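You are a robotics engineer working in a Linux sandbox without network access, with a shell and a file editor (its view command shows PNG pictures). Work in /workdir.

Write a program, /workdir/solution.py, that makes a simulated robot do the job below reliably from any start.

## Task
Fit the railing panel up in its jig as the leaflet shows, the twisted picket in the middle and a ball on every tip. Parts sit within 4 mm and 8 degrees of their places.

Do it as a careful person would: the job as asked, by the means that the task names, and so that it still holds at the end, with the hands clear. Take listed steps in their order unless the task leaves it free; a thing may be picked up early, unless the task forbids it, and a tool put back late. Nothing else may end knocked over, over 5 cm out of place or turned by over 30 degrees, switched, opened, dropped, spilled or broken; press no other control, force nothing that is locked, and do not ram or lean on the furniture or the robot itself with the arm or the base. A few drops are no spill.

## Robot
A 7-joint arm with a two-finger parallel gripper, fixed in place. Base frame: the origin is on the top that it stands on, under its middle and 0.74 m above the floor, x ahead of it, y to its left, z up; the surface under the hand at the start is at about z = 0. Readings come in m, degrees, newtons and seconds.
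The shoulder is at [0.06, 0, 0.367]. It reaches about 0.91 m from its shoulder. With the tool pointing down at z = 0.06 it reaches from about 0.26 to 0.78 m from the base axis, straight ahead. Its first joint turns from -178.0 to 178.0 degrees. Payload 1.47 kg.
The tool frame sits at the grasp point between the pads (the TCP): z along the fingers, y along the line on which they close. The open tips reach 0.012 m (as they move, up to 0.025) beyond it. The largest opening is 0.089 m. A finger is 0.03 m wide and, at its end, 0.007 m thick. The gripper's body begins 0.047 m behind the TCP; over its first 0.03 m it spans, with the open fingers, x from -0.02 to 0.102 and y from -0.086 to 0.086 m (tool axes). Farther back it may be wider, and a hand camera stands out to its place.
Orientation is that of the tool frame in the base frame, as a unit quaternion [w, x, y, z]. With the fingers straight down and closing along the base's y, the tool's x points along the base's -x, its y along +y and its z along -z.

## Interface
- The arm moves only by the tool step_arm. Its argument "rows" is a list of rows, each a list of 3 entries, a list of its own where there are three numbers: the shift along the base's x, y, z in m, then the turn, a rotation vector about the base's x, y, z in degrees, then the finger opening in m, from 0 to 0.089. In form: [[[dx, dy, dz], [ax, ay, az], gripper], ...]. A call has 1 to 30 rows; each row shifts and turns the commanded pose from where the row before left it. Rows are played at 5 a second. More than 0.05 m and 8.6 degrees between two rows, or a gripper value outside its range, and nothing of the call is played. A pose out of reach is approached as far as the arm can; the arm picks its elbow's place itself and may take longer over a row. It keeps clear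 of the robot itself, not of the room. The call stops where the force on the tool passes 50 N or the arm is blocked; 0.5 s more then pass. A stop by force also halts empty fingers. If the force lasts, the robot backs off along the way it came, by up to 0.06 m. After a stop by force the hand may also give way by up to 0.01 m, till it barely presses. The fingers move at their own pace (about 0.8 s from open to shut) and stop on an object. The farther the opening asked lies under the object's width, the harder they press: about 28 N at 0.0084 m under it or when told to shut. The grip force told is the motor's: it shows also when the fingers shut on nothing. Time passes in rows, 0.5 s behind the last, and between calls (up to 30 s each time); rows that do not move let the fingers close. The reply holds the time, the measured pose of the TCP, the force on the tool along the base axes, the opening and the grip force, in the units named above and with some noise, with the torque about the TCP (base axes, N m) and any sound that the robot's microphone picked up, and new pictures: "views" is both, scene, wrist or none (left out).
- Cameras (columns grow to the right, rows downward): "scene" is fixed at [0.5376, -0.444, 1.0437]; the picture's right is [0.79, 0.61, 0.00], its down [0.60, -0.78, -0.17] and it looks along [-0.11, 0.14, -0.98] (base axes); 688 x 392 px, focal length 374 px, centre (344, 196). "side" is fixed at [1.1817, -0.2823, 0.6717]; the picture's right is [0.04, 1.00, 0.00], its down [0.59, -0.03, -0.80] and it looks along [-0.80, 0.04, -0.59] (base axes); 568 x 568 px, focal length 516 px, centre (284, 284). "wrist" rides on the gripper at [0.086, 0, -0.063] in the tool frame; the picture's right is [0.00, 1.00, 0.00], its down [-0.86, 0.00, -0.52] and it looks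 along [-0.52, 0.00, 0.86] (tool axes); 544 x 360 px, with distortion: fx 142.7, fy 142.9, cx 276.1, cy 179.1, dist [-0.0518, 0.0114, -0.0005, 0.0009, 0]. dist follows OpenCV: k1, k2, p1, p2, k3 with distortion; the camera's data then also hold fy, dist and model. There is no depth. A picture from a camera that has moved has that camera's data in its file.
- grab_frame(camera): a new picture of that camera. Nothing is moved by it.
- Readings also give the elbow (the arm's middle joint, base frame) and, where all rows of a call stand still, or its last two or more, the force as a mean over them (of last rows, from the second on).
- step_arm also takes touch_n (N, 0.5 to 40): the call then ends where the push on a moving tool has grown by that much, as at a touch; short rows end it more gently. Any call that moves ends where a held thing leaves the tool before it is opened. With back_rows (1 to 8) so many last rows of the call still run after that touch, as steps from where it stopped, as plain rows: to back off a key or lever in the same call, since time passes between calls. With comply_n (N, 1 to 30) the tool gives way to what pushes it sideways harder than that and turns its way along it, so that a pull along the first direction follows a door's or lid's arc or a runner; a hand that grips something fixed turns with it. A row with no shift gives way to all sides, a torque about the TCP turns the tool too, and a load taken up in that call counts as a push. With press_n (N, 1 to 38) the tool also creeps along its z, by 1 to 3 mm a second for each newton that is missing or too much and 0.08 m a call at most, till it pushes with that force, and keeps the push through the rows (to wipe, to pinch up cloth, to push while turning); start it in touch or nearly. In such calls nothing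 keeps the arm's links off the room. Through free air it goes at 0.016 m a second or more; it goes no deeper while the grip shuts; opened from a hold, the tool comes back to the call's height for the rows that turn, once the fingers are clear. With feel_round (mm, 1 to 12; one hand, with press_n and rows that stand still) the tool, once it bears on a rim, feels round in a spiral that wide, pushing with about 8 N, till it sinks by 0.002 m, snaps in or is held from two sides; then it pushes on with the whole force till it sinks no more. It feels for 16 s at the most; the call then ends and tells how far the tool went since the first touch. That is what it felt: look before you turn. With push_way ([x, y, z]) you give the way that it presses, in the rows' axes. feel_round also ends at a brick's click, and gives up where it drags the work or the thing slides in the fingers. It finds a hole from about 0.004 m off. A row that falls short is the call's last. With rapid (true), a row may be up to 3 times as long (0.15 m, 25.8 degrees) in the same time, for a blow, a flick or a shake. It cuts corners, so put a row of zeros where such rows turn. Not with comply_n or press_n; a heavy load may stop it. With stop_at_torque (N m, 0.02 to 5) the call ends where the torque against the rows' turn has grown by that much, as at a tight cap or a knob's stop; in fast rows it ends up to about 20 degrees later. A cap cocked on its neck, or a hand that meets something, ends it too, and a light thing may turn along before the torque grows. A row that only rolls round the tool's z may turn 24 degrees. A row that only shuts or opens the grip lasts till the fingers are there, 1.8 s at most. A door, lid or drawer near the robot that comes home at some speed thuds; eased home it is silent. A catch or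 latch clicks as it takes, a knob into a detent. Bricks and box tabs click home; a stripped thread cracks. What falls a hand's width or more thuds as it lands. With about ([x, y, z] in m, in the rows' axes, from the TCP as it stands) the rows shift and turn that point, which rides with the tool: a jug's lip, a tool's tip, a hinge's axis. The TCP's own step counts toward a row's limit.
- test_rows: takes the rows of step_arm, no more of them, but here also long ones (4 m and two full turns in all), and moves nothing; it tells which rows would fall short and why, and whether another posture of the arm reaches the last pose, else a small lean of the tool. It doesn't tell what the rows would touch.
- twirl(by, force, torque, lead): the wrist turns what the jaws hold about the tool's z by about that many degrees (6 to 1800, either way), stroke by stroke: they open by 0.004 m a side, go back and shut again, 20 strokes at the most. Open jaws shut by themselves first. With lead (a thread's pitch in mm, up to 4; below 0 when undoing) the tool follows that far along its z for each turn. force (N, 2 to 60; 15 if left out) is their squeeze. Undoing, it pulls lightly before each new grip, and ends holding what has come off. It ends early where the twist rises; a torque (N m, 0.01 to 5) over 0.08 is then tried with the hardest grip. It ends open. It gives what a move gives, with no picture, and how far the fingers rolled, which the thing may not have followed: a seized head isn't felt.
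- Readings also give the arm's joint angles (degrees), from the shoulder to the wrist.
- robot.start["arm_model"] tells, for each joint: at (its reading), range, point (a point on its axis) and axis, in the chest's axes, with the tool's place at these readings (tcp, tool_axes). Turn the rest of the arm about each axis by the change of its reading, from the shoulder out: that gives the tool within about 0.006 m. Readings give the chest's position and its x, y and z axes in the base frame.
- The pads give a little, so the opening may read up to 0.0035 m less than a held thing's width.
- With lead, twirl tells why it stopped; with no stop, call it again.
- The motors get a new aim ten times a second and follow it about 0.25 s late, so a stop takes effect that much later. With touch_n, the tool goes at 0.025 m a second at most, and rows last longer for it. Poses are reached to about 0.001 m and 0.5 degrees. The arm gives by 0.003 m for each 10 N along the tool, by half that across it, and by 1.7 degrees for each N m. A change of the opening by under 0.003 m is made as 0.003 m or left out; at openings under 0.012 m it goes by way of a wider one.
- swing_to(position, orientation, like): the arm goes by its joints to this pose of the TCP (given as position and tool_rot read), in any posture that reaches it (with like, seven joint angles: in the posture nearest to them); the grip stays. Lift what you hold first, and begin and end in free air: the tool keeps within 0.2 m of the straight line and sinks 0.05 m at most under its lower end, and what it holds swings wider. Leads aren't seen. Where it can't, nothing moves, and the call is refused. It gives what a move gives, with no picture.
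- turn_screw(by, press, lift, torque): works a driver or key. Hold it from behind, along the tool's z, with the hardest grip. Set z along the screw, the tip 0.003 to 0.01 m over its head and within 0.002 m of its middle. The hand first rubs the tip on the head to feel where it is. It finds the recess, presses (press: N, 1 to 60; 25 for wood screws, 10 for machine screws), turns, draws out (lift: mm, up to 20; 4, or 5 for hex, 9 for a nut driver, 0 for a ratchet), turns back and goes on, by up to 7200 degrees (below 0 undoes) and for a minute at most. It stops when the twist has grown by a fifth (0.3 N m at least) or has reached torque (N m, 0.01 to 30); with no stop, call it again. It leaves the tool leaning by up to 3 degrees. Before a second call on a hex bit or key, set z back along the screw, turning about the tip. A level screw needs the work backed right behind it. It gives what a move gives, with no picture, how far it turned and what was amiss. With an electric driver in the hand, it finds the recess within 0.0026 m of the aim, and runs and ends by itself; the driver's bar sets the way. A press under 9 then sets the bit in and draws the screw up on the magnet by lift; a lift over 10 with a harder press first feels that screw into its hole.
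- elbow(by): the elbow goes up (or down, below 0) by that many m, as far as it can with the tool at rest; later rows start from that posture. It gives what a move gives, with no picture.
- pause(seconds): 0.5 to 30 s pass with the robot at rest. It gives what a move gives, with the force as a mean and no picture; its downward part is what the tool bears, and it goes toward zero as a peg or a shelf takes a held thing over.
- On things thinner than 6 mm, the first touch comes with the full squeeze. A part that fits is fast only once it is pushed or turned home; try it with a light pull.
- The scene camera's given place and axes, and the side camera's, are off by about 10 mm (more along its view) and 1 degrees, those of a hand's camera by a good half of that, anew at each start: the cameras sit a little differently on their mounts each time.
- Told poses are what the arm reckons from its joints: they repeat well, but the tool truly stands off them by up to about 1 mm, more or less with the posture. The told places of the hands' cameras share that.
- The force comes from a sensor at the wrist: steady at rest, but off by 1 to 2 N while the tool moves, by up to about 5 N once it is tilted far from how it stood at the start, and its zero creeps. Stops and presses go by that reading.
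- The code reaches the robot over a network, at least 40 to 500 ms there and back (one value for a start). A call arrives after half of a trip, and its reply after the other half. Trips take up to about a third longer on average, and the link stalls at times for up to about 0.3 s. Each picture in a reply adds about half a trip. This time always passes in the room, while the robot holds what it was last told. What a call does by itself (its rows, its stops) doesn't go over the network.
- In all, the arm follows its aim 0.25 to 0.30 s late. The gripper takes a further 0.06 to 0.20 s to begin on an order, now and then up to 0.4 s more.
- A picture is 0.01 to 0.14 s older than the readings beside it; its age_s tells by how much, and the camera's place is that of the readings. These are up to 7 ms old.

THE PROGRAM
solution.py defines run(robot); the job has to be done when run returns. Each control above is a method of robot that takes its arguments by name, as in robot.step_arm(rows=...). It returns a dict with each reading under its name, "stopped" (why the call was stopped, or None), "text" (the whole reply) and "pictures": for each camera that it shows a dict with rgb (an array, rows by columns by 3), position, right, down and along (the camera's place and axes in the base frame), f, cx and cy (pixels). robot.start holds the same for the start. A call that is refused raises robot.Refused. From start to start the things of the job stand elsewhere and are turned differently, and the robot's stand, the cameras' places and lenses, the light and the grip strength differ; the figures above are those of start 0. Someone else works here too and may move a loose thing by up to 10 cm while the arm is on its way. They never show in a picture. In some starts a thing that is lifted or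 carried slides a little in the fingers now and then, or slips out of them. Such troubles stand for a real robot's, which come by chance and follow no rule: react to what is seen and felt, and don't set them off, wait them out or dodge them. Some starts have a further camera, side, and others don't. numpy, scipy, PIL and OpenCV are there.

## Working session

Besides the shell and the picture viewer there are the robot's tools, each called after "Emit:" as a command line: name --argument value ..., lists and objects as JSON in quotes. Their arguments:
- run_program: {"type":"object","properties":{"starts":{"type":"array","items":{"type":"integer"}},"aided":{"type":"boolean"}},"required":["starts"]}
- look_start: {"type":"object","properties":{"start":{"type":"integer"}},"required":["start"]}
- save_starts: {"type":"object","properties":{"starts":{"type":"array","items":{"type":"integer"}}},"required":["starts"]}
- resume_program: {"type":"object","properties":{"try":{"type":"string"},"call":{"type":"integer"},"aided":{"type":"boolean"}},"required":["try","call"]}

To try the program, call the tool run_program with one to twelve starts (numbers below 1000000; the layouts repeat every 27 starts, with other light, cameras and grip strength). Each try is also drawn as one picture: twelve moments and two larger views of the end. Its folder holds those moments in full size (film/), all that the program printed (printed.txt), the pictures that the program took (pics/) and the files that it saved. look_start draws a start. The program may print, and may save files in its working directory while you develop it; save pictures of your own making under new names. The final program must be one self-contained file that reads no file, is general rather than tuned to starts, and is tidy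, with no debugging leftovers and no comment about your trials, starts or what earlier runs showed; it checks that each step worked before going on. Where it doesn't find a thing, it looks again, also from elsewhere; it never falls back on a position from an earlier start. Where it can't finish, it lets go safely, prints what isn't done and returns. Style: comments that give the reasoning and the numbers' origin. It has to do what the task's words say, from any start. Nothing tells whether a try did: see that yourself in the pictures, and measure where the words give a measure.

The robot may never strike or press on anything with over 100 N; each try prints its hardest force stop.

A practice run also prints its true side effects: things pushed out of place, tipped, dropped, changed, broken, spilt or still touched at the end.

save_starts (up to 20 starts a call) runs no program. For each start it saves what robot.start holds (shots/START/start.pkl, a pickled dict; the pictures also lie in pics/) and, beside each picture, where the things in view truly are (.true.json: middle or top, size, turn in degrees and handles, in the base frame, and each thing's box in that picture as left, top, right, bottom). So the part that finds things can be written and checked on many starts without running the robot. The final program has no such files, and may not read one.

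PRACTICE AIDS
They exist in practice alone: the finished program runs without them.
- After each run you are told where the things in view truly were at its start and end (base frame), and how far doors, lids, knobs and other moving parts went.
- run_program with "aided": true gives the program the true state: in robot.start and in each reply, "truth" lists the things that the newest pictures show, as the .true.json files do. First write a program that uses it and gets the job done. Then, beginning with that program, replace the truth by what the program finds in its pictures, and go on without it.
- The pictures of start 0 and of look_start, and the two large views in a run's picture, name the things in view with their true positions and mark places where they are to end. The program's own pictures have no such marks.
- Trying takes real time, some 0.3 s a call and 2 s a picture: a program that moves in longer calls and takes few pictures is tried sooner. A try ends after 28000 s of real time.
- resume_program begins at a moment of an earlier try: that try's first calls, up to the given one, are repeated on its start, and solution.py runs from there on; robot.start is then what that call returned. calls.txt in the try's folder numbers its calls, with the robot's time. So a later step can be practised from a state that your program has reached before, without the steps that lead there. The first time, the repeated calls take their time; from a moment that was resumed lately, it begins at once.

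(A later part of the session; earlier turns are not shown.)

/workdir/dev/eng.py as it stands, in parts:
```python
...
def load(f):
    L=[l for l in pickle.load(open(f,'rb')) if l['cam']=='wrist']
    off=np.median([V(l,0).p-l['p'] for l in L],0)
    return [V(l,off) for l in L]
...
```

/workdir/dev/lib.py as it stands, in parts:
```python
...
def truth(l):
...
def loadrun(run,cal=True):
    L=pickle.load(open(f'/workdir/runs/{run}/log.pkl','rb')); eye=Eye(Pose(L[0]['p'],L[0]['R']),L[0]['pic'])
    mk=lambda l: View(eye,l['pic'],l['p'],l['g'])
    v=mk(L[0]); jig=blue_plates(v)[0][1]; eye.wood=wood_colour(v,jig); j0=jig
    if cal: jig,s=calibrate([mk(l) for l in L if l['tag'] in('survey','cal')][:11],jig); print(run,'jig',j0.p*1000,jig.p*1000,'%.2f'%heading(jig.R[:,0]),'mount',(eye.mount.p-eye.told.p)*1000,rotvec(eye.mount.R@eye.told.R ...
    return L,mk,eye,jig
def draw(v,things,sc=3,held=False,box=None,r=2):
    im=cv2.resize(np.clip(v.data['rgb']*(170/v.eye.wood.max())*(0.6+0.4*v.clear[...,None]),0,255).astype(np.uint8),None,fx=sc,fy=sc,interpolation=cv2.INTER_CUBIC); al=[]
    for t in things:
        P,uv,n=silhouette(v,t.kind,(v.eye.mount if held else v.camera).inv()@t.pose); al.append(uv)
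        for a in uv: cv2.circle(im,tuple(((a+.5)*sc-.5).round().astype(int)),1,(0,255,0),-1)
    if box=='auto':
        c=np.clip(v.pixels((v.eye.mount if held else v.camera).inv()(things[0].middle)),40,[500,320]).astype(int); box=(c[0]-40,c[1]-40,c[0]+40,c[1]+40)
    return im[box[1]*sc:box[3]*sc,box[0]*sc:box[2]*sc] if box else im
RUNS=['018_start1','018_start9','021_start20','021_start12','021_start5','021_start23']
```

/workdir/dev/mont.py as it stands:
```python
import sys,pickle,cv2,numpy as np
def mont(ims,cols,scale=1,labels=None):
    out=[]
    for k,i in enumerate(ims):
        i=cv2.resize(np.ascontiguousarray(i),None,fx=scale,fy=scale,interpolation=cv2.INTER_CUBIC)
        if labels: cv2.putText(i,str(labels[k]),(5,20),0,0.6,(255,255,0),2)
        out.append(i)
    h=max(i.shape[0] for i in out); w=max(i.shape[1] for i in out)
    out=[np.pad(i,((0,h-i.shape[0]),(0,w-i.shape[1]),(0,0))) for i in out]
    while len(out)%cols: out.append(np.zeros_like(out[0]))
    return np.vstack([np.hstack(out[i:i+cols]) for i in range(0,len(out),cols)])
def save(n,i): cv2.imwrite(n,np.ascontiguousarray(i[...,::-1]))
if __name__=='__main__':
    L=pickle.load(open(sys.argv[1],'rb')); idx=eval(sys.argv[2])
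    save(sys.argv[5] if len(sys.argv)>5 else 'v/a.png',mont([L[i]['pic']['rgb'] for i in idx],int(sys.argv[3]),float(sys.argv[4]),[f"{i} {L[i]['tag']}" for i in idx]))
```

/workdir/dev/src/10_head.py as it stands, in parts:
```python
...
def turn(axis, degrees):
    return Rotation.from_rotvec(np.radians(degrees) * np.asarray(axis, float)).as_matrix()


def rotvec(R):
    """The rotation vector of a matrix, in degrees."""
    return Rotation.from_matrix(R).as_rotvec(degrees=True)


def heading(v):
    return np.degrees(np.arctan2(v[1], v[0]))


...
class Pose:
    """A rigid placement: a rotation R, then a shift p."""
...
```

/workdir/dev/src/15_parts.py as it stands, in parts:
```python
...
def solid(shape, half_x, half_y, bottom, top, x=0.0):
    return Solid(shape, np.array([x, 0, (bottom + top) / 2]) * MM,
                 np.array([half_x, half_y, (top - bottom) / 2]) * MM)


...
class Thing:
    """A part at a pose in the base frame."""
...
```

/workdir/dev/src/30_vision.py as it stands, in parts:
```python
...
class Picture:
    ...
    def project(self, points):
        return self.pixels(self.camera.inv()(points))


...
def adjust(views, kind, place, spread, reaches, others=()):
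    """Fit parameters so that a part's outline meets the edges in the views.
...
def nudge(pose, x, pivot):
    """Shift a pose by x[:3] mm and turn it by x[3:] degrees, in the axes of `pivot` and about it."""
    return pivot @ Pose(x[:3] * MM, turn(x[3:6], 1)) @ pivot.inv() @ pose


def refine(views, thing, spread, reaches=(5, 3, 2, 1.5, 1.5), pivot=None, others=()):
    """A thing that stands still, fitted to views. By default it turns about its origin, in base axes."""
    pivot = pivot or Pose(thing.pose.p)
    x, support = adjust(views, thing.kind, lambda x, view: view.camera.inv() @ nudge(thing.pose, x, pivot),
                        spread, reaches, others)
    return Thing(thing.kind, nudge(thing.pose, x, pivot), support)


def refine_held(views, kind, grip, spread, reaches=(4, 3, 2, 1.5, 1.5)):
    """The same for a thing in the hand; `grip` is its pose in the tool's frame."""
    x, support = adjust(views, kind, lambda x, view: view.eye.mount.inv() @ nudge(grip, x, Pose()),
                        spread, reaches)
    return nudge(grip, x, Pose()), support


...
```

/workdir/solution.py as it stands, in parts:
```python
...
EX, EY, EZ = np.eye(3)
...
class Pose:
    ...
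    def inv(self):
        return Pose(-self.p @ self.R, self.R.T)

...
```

View /workdir/v/a.png

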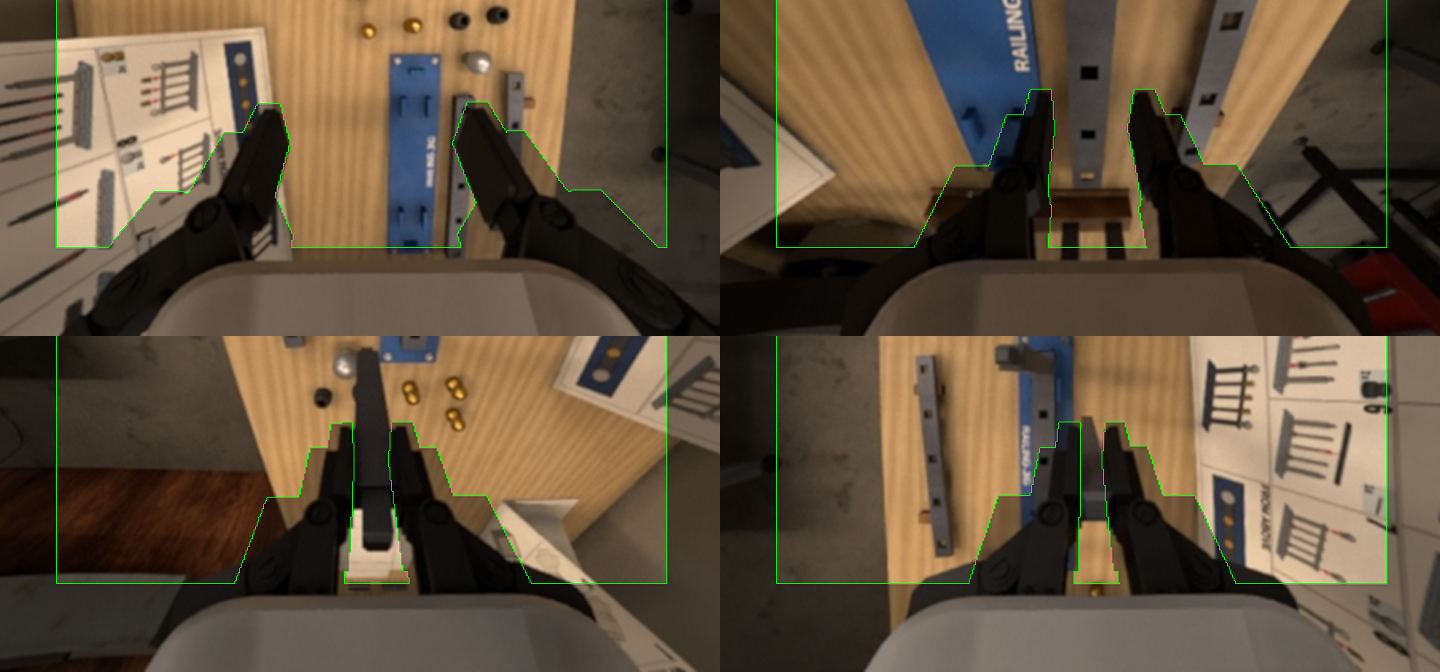

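```bash
cd /workdir/dev; cat > t5.py <<'E'
from lib import *
for r in RUNS:
    L,mk,eye,jig=loadrun(r); kin=jig.p-[.43,-.264,0]
    for i,l in enumerate(L):
        if l['tag']!='grip': continue
        h=L[i-2]; T=truth(h); t=min(T,key=lambda t:np.linalg.norm((t.pose.p-l['p'])[:2])); K=t.kind
        if t.t['tilt']>1: continue
        if K in(SHOE,SMALL,LARGE): t.pose.R=turn(EZ,heading(l['R'][:,1])-90)
        f=refine([mk(h)],t,[3,3,0,0,0,3 if K in(TUBE,FLAT) else 0],others=[o for o in T if o is not t])
        v=mk(l); g=v.tool.inv()@f.pose; 
        g.p[1]=0
        g1,s=refine_held([v],K,g,[2,.3,.3,.2,.2,.5]); o='%s %d grip d%s s%.1f'%(K.name[:7],i,(g1.p-g.p)*1000,s)
        for j in range(i+1,i+5):
            if j>=len(L) or L[j]['tag'] not in('carry','over'): break
            v=mk(L[j]); g2,s=refine_held([v],K,g1,[1,.3,3,.3,3,.5])
            tt=min(truth(L[j]),key=lambda t:np.linalg.norm(t.pose.p-L[j]['p'])); foot=[0,0,-.09] if K in BARS else [0,0,0]
            o+=' |%s t%.1f s%.1f'%(((v.tool@g2)(foot)-tt.pose(foot)-kin)*1000,rotvec(g2.R@g1.R.T)[1],s)
        print(o)
E
python3 t5.py
```

```text
018_start1 jig [ 438.  -259.5    0. ] [ 428.2 -264.4    0.3] -0.07 mount [-14.5   4.4   5.7] [2.9 2.7 0.3] sup 0.89
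tube ra 19 grip d[ 0.5  0.  -1.1] s0.9 |[ 0.3 -0.3  1. ] t0.0 s0.9 |[ 0.8 -0.7  0.4] t0.0 s0.8
end pos 28 grip d[ 0.2  0.2 -0.5] s0.9 |[ 0.4 -0.3  0.7] t0.3 s0.8 |[ 0.6 -0.3  0.3] t-0.1 s0.7 |[-0.1 -0.6  1.1] t0.0 s0.7
end pos 36 grip d[-0.2  0.1 -0.5] s0.9 |[1.  0.4 0.3] t0.3 s0.8 |[-4.1  1.6  0.5] t1.8 s0.8 |[-2.9  0.8  1. ] t1.3 s0.6
plain p 44 grip d[-1.7 -0.5 -0.1] s0.7 |[ 1.  -0.5 -1.1] t0.7 s0.6 |[-19.9  -2.3  -1.3] t8.0 s0.2 |[-2.2 -0.5 -1.3] t1.7 s0.2
twisted 52 grip d[ 0.7 -1.  -0. ] s0.5 |[ 0.7 -0.8  0.6] t0.6 s0.6 |[-0.5 -1.5  1.5] t1.1 s0.3 |[-2.4 -1.4 -0.2] t1.7 s0.2
plain p 60 grip d[-0.1 -0.2 -0.3] s0.7 |[ 0.6  0.2 -0.1] t0.7 s0.9 |[-11.3   2.2   1.1] t4.8 s0.4 |[-2.8 -0.4  1.8] t1.9 s0.4
shoe 74 grip d[0.  0.1 0.3] s0.9 |[1.4 0.7 0.2] t-0.2 s0.9 |[1.6 0.7 0.2] t-0.2 s0.9
shoe 83 grip d[-0.7 -0.  -0.2] s0.5 |[1.7 0.8 0.5] t-2.2 s1.0 |[1.6 1.4 0.4] t-1.6 s0.9
flat ra 96 grip d[-0.2 -0.  -0.7] s0.9 |[ 1.1 -0.1  1. ] t0.3 s0.9 |[0.7 0.  1.7] t0.6 s0.9
large b 109 grip d[-0.8 -0.1 -0.4] s0.4 |[1.8 0.  0.4] t0.6 s0.8 |[ 1.6 -0.2  0.8] t1.0 s0.9
large b 118 grip d[-2.3  0.  -0.3] s0.2 |[ 1.4  0.5 -0.1] t2.4 s0.6 |[ 1.5  0.8 -0.4] t2.9 s0.6
small b 127 grip d[-0.5  0.2  0.3] s0.9 |[ 1.6  1.  -1.7] t1.7 s1.0 |[ 2.3  1.  -1.8] t1.5 s0.9
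small b 136 grip d[-0.4  0.  -0.7] s0.9 |[ 2.2  0.4 -1. ] t0.4 s1.0 |[ 2.4  1.1 -0.2] t-0.2 s1.0
small b 145 grip d[-0.5  0.  -0.8] s0.9 |[ 1.9  0.3 -0.9] t1.1 s1.0 |[1.9 0.7 0.2] t0.8 s1.0
018_start9 jig [ 427.5 -261.     0. ] [ 429.5 -263.3    0.1] 0.07 mount [ 0.1 -0.  -1.6] [-4.6  2.8  1. ] sup 0.90
tube ra 19 grip d[-0.2  0.  -0.7] s0.9 |[ 0.3 -0.7  0.8] t0.0 s0.8 |[ 0.  -0.2  1.1] t0.1 s0.8
021_start20 jig [ 430.5 -258.     0. ] [ 429.7 -264.4    0. ] -0.06 mount [ 1.   1.1 -4.4] [-4.6 -0.  -6.9] sup 0.91
tube ra 18 grip d[ 0.   0.4 -0.3] s0.9 |[ 0.9 -0.   1.4] t0.2 s0.9 |[ 1.4 -0.3  1. ] t0.2 s0.9
end pos 27 grip d[ 0.   0.3 -0.1] s0.8 |[ 1.  -0.3 -0.1] t0.2 s0.9 |[ 0.9 -0.2 -0. ] t0.1 s0.8 |[ 1.4 -0.9  0. ] t0.3 s0.7
end pos 35 grip d[ 0.1  0.2 -0.2] s0.9 |[ 0.6 -0.2  0.5] t0.1 s0.8 |[-4.   0.8  0.5] t1.8 s0.7 |[-15.8   1.2   1.6] t6.1 s0.6
plain p 43 grip d[-1.5 -0.1 -0. ] s0.8 |[ 1.5  0.1 -0.4] t0.6 s0.9 |[-26.   -2.9   0.3] t9.8 s0.2 |[-0.9  1.1 -0.8] t1.1 s0.3
twisted 51 grip d[-1.4 -0.9 -0.1] s0.5 |[ 2.4 -0.4 -1.7] t0.4 s0.6 |[-9.2 -0.3 -0.5] t4.4 s0.3 |[-22.4  -3.9   0.7] t9.2 s0.3
plain p 59 grip d[ 0.4  0.1 -0.1] s0.7 |[ 0.1  0.4 -0.2] t0.2 s0.8 |[-15.8   1.9   0.8] t6.0 s0.4 |[-25.9   1.4   5.2] t9.7 s0.3
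shoe 73 grip d[-0.4  0.3  0.2] s0.7 |[ 0.7  1.3 -0. ] t-1.6 s0.9 |[0.9 1.  0.3] t-1.5 s0.9
flat ra 86 grip d[ 0.   0.4 -0.5] s1.0 |[0.7 0.1 0.9] t0.1 s0.9 |[ 1.2 -0.8  1.9] t0.5 s0.9
large b 99 grip d[-0.5  0.2 -0.1] s0.3 |[-0.1  0.4  0.1] t0.9 s0.6 |[-0.2  0.2  0.6] t0.8 s0.5
small b 108 grip d[-0.3  0.4 -0.2] s0.8 |[ 0.9  1.3 -0.1] t-0.2 s1.0 |[0.4 0.9 0.1] t-1.1 s1.0
small b 117 grip d[-0.2  0.4 -0.3] s0.9 |[ 0.2  1.1 -0.2] t0.7 s0.9 |[ 0.9  1.3 -0.3] t-0.4 s1.0
small b 126 grip d[-0.2  0.3 -0.3] s0.9 |[0.6 0.2 0.4] t0.0 s1.0 |[0.9 0.6 0.2] t-0.3 s1.0
021_start12 jig [ 423.  -268.5    0. ] [ 429.  -263.4    0. ] 0.02 mount [10.  -5.6 -4.5] [-1.8 -0.8  1.2] sup 0.89
tube ra 18 grip d[-0.3  0.3 -0.6] s1.0 |[0.8 0.4 1.4] t0.1 s0.9 |[ 0.5 -0.2  1.2] t0.1 s0.9
end pos 27 grip d[-0.4  0.7 -0. ] s0.8 |[ 1.5  0.2 -0.1] t0.4 s0.7 |[4.1 0.3 0.4] t-0.5 s0.8 |[ 3.2  0.3 -0.2] t0.1 s0.7
end pos 35 grip d[-0.8  0.7 -0. ] s0.8 |[ 1.4  0.  -0.7] t0.7 s0.9 |[ 1.1 -0.5  0.3] t0.3 s0.7 |[-0.4  0.9  0.2] t1.1 s0.6
plain p 43 grip d[-1.1  0.8 -0.1] s0.8 |[ 1.7  0.  -0.5] t0.6 s0.8 |[ 4.8  1.5 -0.4] t-0.3 s0.3 |[-28.7   3.2   2.8] t11.4 s0.2
twisted 51 grip d[-3.4 -0.5  0.1] s0.7 |[ 2.7  0.3 -2.2] t0.7 s0.8 |[-41.9  -3.4   3.2] t16.3 s0.5 |[-35.4  -5.9   1.8] t14.0 s0.4
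plain p 59 grip d[-1.9  0.9 -0.1] s0.9 |[1.3 0.2 0. ] t2.9 s0.7 |[-6.1 -0.2  0.5] t5.5 s0.4 |[-4.4  0.2  0.5] t4.8 s0.3
shoe 73 grip d[-1.3  0.4  0.1] s0.5 |[ 2.3  2.3 -0.9] t-2.6 s0.9 |[ 2.2  2.  -1. ] t-3.8 s0.9
flat ra 86 grip d[-0.1  0.3 -0.5] s1.0 |[ 0.8 -0.   0.4] t-0.1 s0.9 |[ 0.9 -0.   1. ] t-0.0 s0.9
large b 99 grip d[-0.9  0.2 -0.2] s0.3 |[1.7 0.1 0.1] t0.9 s0.7 |[1.5 0.2 0. ] t1.0 s0.7
small b 108 grip d[-0.5  0.4 -0. ] s0.6 |[ 2.7  1.6 -0.9] t-0.8 s1.0 |[ 1.6  1.4 -0.5] t-0.7 s1.0
small b 117 grip d[-0.3  0.3  0.1] s0.9 |[ 2.5  1.6 -0.6] t-1.1 s1.0 |[ 2.3  1.5 -0.9] t-0.5 s1.0
small b 126 grip d[-0.3  0.5  0.1] s0.9 |[ 1.9  1.  -0.5] t-0.8 s1.0 |[ 1.5  1.5 -0.1] t-1.0 s1.0
021_start5 jig [ 424.5 -265.5    0. ] [ 429.  -264.9   -0.2] -0.14 mount [3.4 3.8 5.2] [ 8.5 -2.6 -0.2] sup 0.90
tube ra 18 grip d[ 0.2  0.4 -0.5] s1.0
021_start23 jig [ 433.5 -267.     0. ] [ 428.8 -264.    -0.3] -0.07 mount [-1.7 -1.6 -0.9] [ 4.1 -2.5 -3.3] sup 0.92
tube ra 18 grip d[ 0.2  0.5 -0.3] s0.8 |[0.7 0.  1.3] t-0.2 s0.7 |[ 0.6 -0.3  0.8] t-0.2 s0.8
end pos 27 grip d[-1.1  0.3  0.2] s0.8 |[1.4 0.7 0.1] t0.8 s0.8 |[ 6.8  0.3 -1. ] t-1.4 s0.7 |[ 0.  -0.1  2.4] t1.5 s0.7
end pos 35 grip d[-1.3  0.4  0.1] s0.9 |[1.3 0.4 0.2] t0.6 s0.8 |[ 1.8 -0.2 -0.1] t0.7 s0.8 |[-4.  -0.  -0.1] t3.1 s0.5
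plain p 43 grip d[-1.8 -0.  -0. ] s0.6 |[ 6.5  0.9 -0.5] t-1.2 s0.8 |[-20.4   3.8  -0.2] t8.2 s0.2 |[ 0.5  0.7 -0.6] t0.9 s0.3
twisted 51 grip d[-3.5 -0.9 -0.1] s0.4 |[ 3.  -0.  -1.6] t0.7 s0.3 |[-7.4 -1.9 -0.8] t4.4 s0.3 |[-21.4  -4.   -0.7] t9.2 s0.2
plain p 59 grip d[-3.7  0.1 -0.1] s0.8 |[1.2 0.6 0.2] t2.7 s0.7 |[-13.9  -0.2   1.9] t7.9 s0.3 |[2.  1.1 1.9] t2.1 s0.4
shoe 73 grip d[-0.1  0.5  0.4] s0.6 |[ 2.8  2.2 -1.3] t-4.4 s1.0 |[ 3.   2.6 -1.3] t-3.9 s0.9
large b 99 grip d[-1.3  0.2 -0.1] s0.2 |[1.2 0.8 0.7] t0.5 s0.6 |[1.1 0.8 0.8] t1.5 s0.7
small b 108 grip d[-0.3  0.5  0.2] s0.8 |[ 1.8  2.4 -0.8] t-0.9 s1.0 |[ 2.4  2.2 -1. ] t-0.4 s0.9
small b 117 grip d[-0.5  0.6  0.4] s0.9 |[ 2.3  1.4 -0.6] t-0.8 s1.0 |[ 2.6  1.5 -0.7] t-0.8 s1.0
```

```bash
cd /workdir/dev; cat > t3.py <<'E'
from lib import *
import lib
Ls={r:loadrun(r,False) for r in RUNS if r not in('018_start9','021_start5')}
def ev(name,T=8,sz=1,grow=0,idx=range(11),toponly=False,tilt=0):
    lib.JIG=Kind("jig","blue",0.08,[solid("box",180+grow,40+grow,(T-.1 if toponly else 0),T)])
    print(name)
    for r in Ls:
        L,mk,eye,jig=Ls[r]; eye.mount=eye.told
        views=[mk(L[i]) for i in idx]
        def poses(x): return nudge(eye.mount, x[:6], Pose(eye.mount.p)), nudge(jig, x[6:], Pose(jig.p))
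        def place(x, view):
            mount, plate = poses(x); return (view.tool @ mount).inv() @ plate
        x,s=adjust(views,lib.JIG,place,[8,8,8,1,1,1,20,20,sz,tilt,tilt,3],(14,10,6,4,3,2,1.5,1.5))
        eye.mount,j=poses(x); e=[];y=[]
        for l in L:
            if l['tag'] not in('over','carry'): continue
            T_=truth(l); t=min(T_,key=lambda t:np.linalg.norm((t.pose.p-l['p'])))
            if t.kind in BARS or t.kind in(TUBE,FLAT): continue
            v=mk(l); g=v.tool.inv()@t.pose; g2,_=refine_held([v],t.kind,g,[3,3,.1,0,0,0]); e.append(((v.tool@g2).p-t.pose.p)*1000); y.append(g2.p[1]*1000)
        print('  jig',j.p*1000-[430,-264,0],x[9:11]*10,'s%.2f'%s,'mount',x[:3],x[3:6]*10,'held err',np.mean(e,0),'y %.1f'%np.mean(y))
ev('base'); ev('4',idx=[6,7,8,9]); ev('4 tilt',idx=[6,7,8,9],tilt=.3); ev('6',idx=range(5,11)); ev('4 top',idx=[6,7,8,9],toponly=True,tilt=.3);  ev('4 shrink',idx=[6,7,8,9],grow=-.3,tilt=.3)
E
python3 t3.py
```

```text
base
  jig [-1.8 -0.4  0.3] [0. 0.] s0.89 mount [-14.5   4.4   5.7] [2.9 2.7 0.3] held err [0.1 0.4 0. ] y 0.1
  jig [-0.3 -0.4  0. ] [0. 0.] s0.91 mount [ 1.   1.1 -4.4] [-4.6 -0.  -6.9] held err [ 0.3  0.5 -0. ] y 0.3
  jig [-1.   0.6  0. ] [0. 0.] s0.89 mount [10.  -5.6 -4.5] [-1.8 -0.8  1.2] held err [ 0.4  1.5 -0.1] y 0.5
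  jig [-1.2 -0.  -0.3] [0. 0.] s0.92 mount [-1.7 -1.6 -0.9] [ 4.1 -2.5 -3.3] held err [ 0.3  1.2 -0.1] y 0.5
4
  jig [-0.7 -0.5  0.1] [0. 0.] s0.95 mount [-12.8   5.8   6.1] [ 6.5 -0.6  2.7] held err [-1.1  0.1  0.2] y 0.6
  jig [ 1.1 -0.4 -0.1] [0. 0.] s0.92 mount [ 2.9  2.4 -4.6] [-0.2 -2.  -7.7] held err [-1.1  0.4  0. ] y 1.1
  jig [ 0.3  1.  -0.1] [0. 0.] s0.91 mount [12.2 -1.9 -4.6] [ 3.9 -3.4 11.7] held err [-1.3  1.6 -0. ] y 1.7
  jig [-0.5 -0.1 -0. ] [0. 0.] s0.94 mount [-0.4 -0.4 -1.2] [ 6.8 -4.7 -1.4] held err [-0.3  1.3 -0.1] y 1.0
4 tilt
  jig [-0.3 -0.5  0.1] [-3.   2.9] s0.95 mount [-13.    5.    5.9] [4.6 0.4 1.7] held err [-0.9 -0.2  0.2] y 0.2
  jig [ 1.5 -0.6 -0.1] [-3.6  2.3] s0.93 mount [ 2.8  1.5 -4.8] [-1.8 -1.4 -9.6] held err [-0.8  0.1  0.1] y 0.7
  jig [ 0.7  0.8 -0.1] [-4.3  3.7] s0.92 mount [12.  -3.1 -4.7] [ 1.4 -2.3  9.8] held err [-1.   1.2 -0.1] y 1.2
  jig [-0.2 -0.1 -0. ] [-3.5  2.4] s0.87 mount [-0.6 -1.3 -1.2] [ 4.8 -3.9 -2.4] held err [ 0.   1.  -0.1] y 0.5
6
  jig [-1.3 -0.5  0.7] [0. 0.] s0.96 mount [-13.3   4.7   5.6] [ 4.2  0.1 -0.2] held err [-0.4  0.2  0.1] y 0.2
  jig [ 0.3 -0.3  0.1] [0. 0.] s0.94 mount [ 1.6  1.7 -4.7] [-3.  -0.3 -6. ] held err [-0.1  0.5  0. ] y 0.6
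  jig [-0.4  0.6  0.1] [0. 0.] s0.89 mount [10.7 -5.  -4.8] [ 0.  -1.2  1.5] held err [-0.   1.6 -0.1] y 0.9
  jig [-0.7 -0.1 -0.2] [0. 0.] s0.95 mount [-0.9 -1.3 -0.9] [ 5.1 -3.6 -3.1] held err [-0.   1.  -0.1] y 0.6
4 top
  jig [-0.8 -0.4  0.1] [-2.2  2.1] s0.93 mount [-14.    5.    5.9] [3.9 1.7 3.4] held err [-0.3  0.1  0.1] y 0.1
  jig [ 0.4 -0.5 -0.1] [-3.3  0.8] s0.93 mount [ 0.9  1.  -4.9] [-3.8  1.1 -8.9] held err [0.4 0.6 0. ] y 0.4
  jig [-0.5  0.8 -0.1] [-2.8  1.5] s0.92 mount [10.  -4.  -4.9] [-0.7  0.2  8.6] held err [ 0.4  1.7 -0.1] y 0.7
  jig [-1.  -0.1 -0. ] [-1.6  0.8] s0.92 mount [-1.9 -1.6 -1.4] [ 3.8 -2.2 -2.5] held err [ 0.9  1.4 -0.1] y 0.3
4 shrink
  jig [-0.6 -0.5  0.1] [-1.7  2.6] s0.94 mount [-13.4   4.8   6.5] [3.9 0.6 2.1] held err [-0.9 -0.4  0.2] y 0.1
  jig [ 1.2 -0.5 -0.1] [-3.   1.9] s0.95 mount [ 2.4  1.3 -4.2] [-2.2 -1.2 -9.8] held err [-0.8 -0.   0. ] y 0.6
  jig [ 0.4  0.9 -0.1] [-3.5  2.8] s0.93 mount [11.6 -3.2 -4.1] [ 1.1 -2.4  9.6] held err [-1.   1.1 -0.1] y 1.1
  jig [-0.5 -0.1 -0. ] [-2.4  1.6] s0.91 mount [-0.9 -1.4 -0.7] [ 4.5 -4.1 -2.5] held err [-0.1  0.9 -0.1] y 0.6
```

```bash
cd /workdir/dev; cat > t4.py <<'E'
from lib import *
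ims=[]
for r in('018_start1','021_start12'):
    L,mk,eye,jig=loadrun(r); print([t for t in L[23]['truth'] if 'tube' in t['name']])
    for i,c in((6,[.6,-.304,.004]),(6,[.26,-.304,.004]),(7,[.6,-.264,.004]),(9,[.26,-.264,.004])):
        v=mk(L[i]); u=v.project(np.array(c)).astype(int); ims.append(draw(v,[Thing(JIG,jig)],8,box=(u[0]-25,u[1]-20,u[0]+25,u[1]+25)))
save('/workdir/v/a.png',mont(ims,4,0.9))
E
python3 t4.py
```

```text
018_start1 jig [ 438.  -259.5    0. ] [ 428.2 -264.4    0.3] -0.07 mount [-14.5   4.4   5.7] [2.9 2.7 0.3] sup 0.89
[{'name': 'punched tube rail', 'centre': [0.43, -0.264, 0.018], 'size': [0.3, 0.03, 0.02], 'yaw': 0.0, 'tilt': 0, 'foot_top_z': [0.008, 0.028]}]
021_start12 jig [ 423.  -268.5    0. ] [ 429.  -263.4    0. ] 0.02 mount [10.  -5.6 -4.5] [-1.8 -0.8  1.2] sup 0.89
[{'name': 'punched tube rail', 'centre': [0.429, -0.264, 0.018], 'size': [0.3, 0.03, 0.02], 'yaw': 0.0, 'tilt': 0, 'foot_top_z': [0.008, 0.028]}]
```

View /workdir/v/a.png

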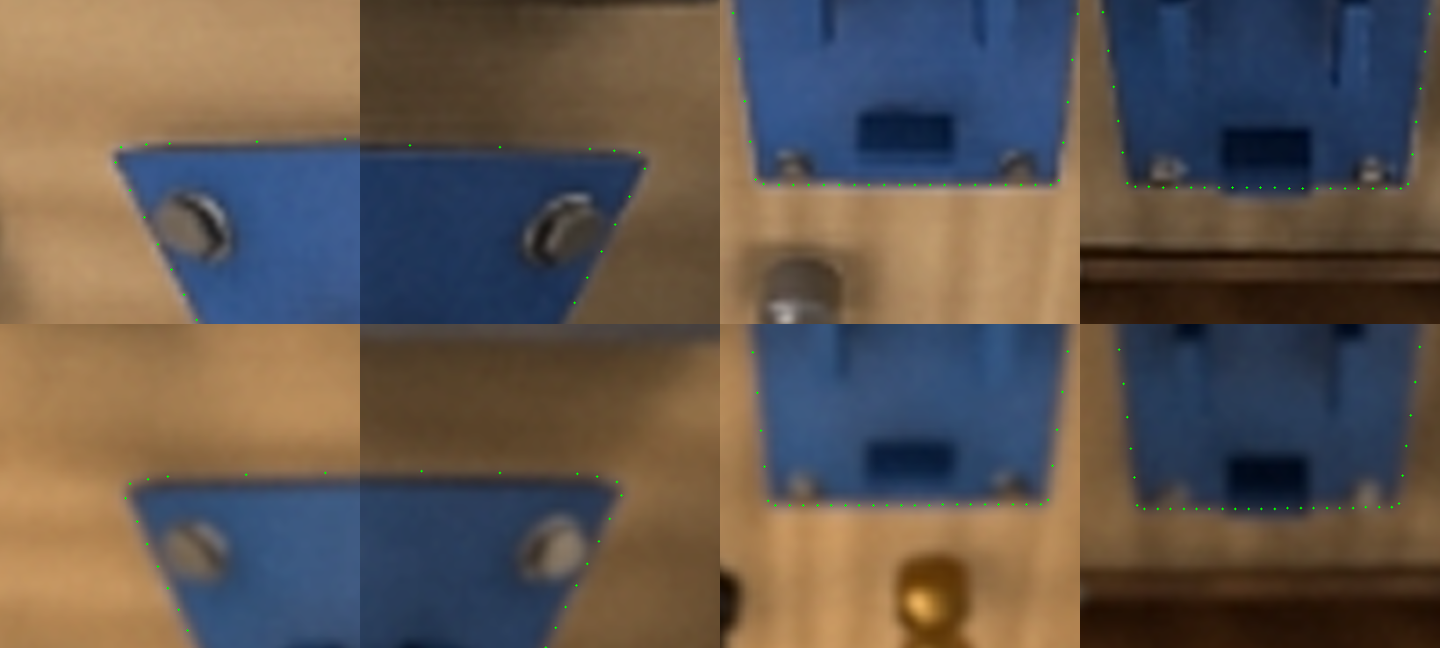

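```bash
cd /workdir; python3 - <<'E'
import json,pickle,numpy as np
for s in range(27):
    for c in ['scene','side','wrist']:
        try: t=json.load(open(f'shots/{s}/pics/000_{c}.true.json'))['things']
        except: continue
        x=[a for a in t if 'leaf' in a['name']]
        if x: print(s,{k:v for k,v in x[0].items() if k in('centre','size','yaw')}); break
d=pickle.load(open('shots/0/start.pkl','rb')); print(d['arm_model']); print(d.keys())
import cv2
ims=[cv2.imread(f'shots/{s}/pics/000_scene.png')[0:330,200:688] for s in range(27)]
ims=[cv2.resize(i,None,fx=.55,fy=.55,interpolation=cv2.INTER_AREA) for i in ims]+[np.zeros((182,268,3),np.uint8)]*3
ims=[cv2.resize(i,(268,182)) for i in ims]
cv2.imwrite('v/a.png',np.vstack([np.hstack(ims[i:i+6]) for i in range(0,30,6)]))
E
```

```text
2 {'centre': [0.509, -0.005, 0.133], 'size': [0.42, 0.193, 0.265], 'yaw': 0.0}
6 {'centre': [0.561, 0.069, 0.133], 'size': [0.42, 0.193, 0.265], 'yaw': 7.0}
9 {'centre': [0.468, 0.104, 0.133], 'size': [0.42, 0.193, 0.265], 'yaw': -20.0}
10 {'centre': [0.421, -0.033, 0.133], 'size': [0.42, 0.193, 0.265], 'yaw': 13.0}
11 {'centre': [0.531, 0.12, 0.133], 'size': [0.42, 0.193, 0.265], 'yaw': 2.0}
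16 {'centre': [0.489, 0.12, 0.133], 'size': [0.42, 0.193, 0.265], 'yaw': -4.0}
19 {'centre': [0.426, 0.053, 0.133], 'size': [0.42, 0.193, 0.265], 'yaw': 0.0}
21 {'centre': [0.383, 0.141, 0.133], 'size': [0.42, 0.193, 0.265], 'yaw': -1.0}
22 {'centre': [0.482, 0.003, 0.133], 'size': [0.42, 0.193, 0.265], 'yaw': 3.0}
25 {'centre': [0.488, 0.096, 0.133], 'size': [0.42, 0.193, 0.265], 'yaw': -17.0}
{'at': [-65.43, 1.95, 0.51, 109.23, -0.02, 68.82, 115.07], 'range': [[-175.0, 175.0], [-116.0, 118.0], [-175.0, 175.0], [-3.0, 181.0], [-175.0, 175.0], [-95.0, 178.0], [-175.0, 175.0]], 'point': [[0.06, 0.0, 0.0], [0.06, 0.0, 0.0], [0.0642, -0.0091, 0.2929], [0.0864, -0.0566, 0.2911], [0.2337, -0.3712, 0.2396], [0.2337, -0.3712, 0.2396], [0.2659, -0.44, 0.1426]], 'axis': [[0.0, 0.0, 1.0], [0.9094, 0.4158, 0.0], [0.0142, -0.031, 0.9994], [0.9057, 0.424, 0.0003], [0.3954, -0.8444, -0.3614], [0.9056, 0.4241, 0.0], [-0.0001, 0.0, -1.0]], 'slides': [False, False, False, False, False, False, False], 'tcp': [0.2659, -0.44, -0.0072], 'tool_axes': [[-1.0, -0.0004, 0.0001], [-0.0004, 1.0, 0.0], [-0.0001, 0.0, -1.0]]}
dict_keys(['stopped', 'text', 'time', 'position', 'tool_rot', 'wrist_force', 'wrist_torque', 'grip_width', 'finger_force', 'joint angles', 'elbow', 'chest position', 'chest axes', 'pictures', 'arm_model'])
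```

View /workdir/v/a.png

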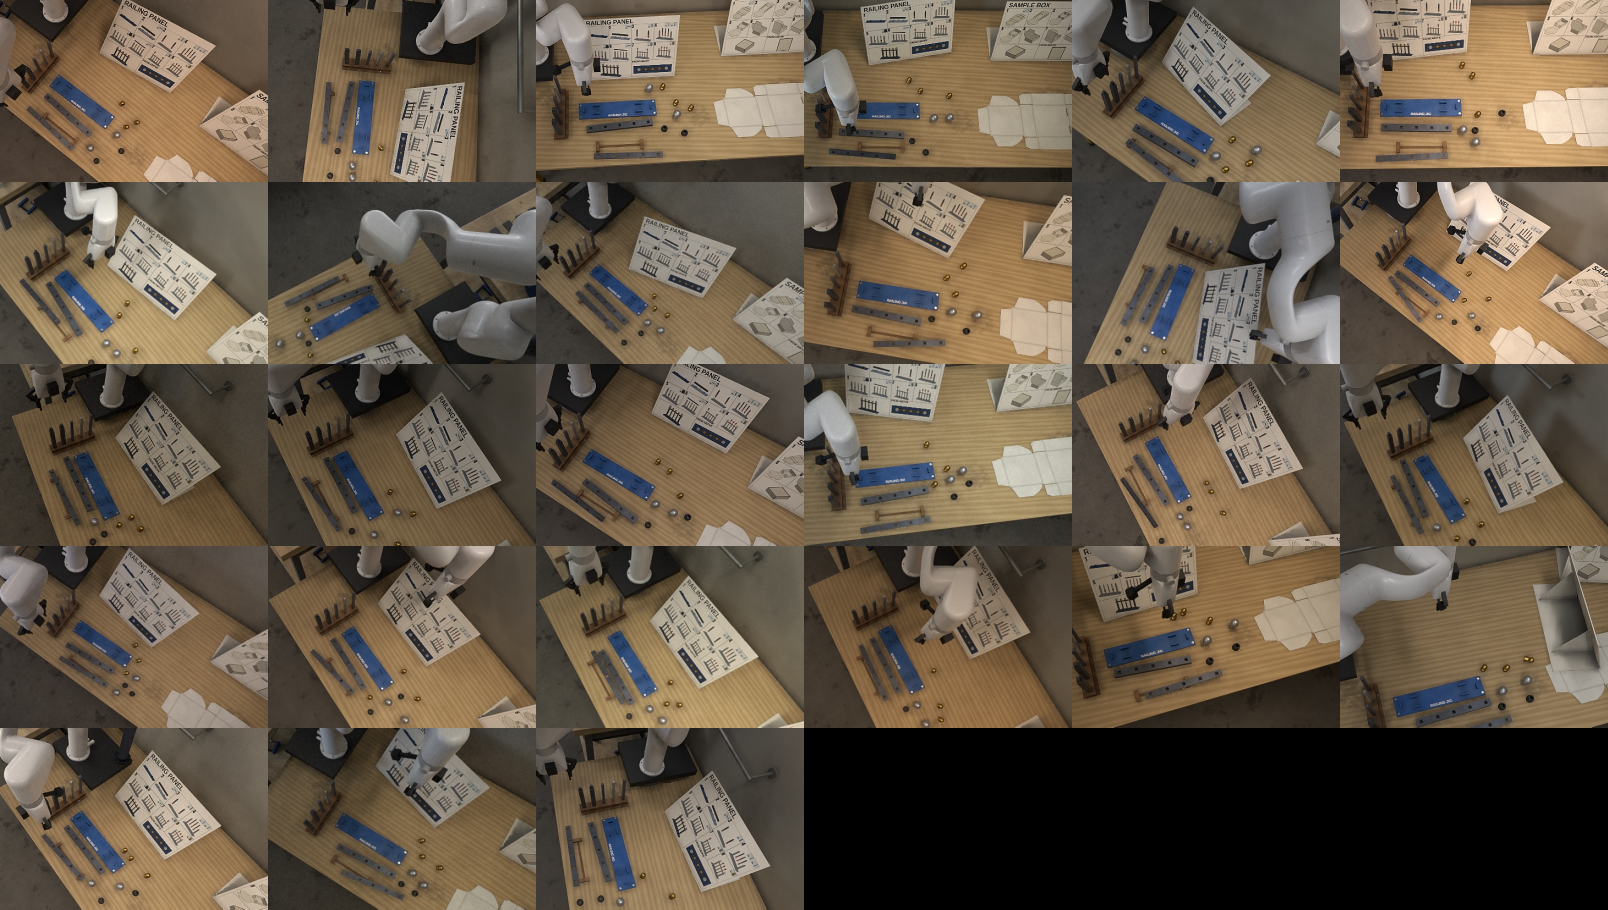

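```bash
cd /workdir/dev; cat > t4.py <<'E'
from lib import *
ims=[]
for r,i in(('018_start1',3),('021_start23',2),('021_start12',11)):
    L,mk,eye,jig=loadrun(r); v=mk(L[i]); C=v.colours; s=np.s_[20:310,110:440]
    ims.append(draw(v,[],1)[s])
    ims.append((np.dstack([C['gold'],C['wood']*.5,C['blue']])*255).astype(np.uint8)[s])
    ims.append((np.dstack([C['black'],C['silver'],C['steel']])*255).astype(np.uint8)[s])
    ims.append((np.dstack([C['brown'],C['iron'],C['iron']])*255).astype(np.uint8)[s])
save('/workdir/v/a.png',mont(ims,4,1.15))
E
python3 t4.py >/dev/null
```

```text
(no output)
```

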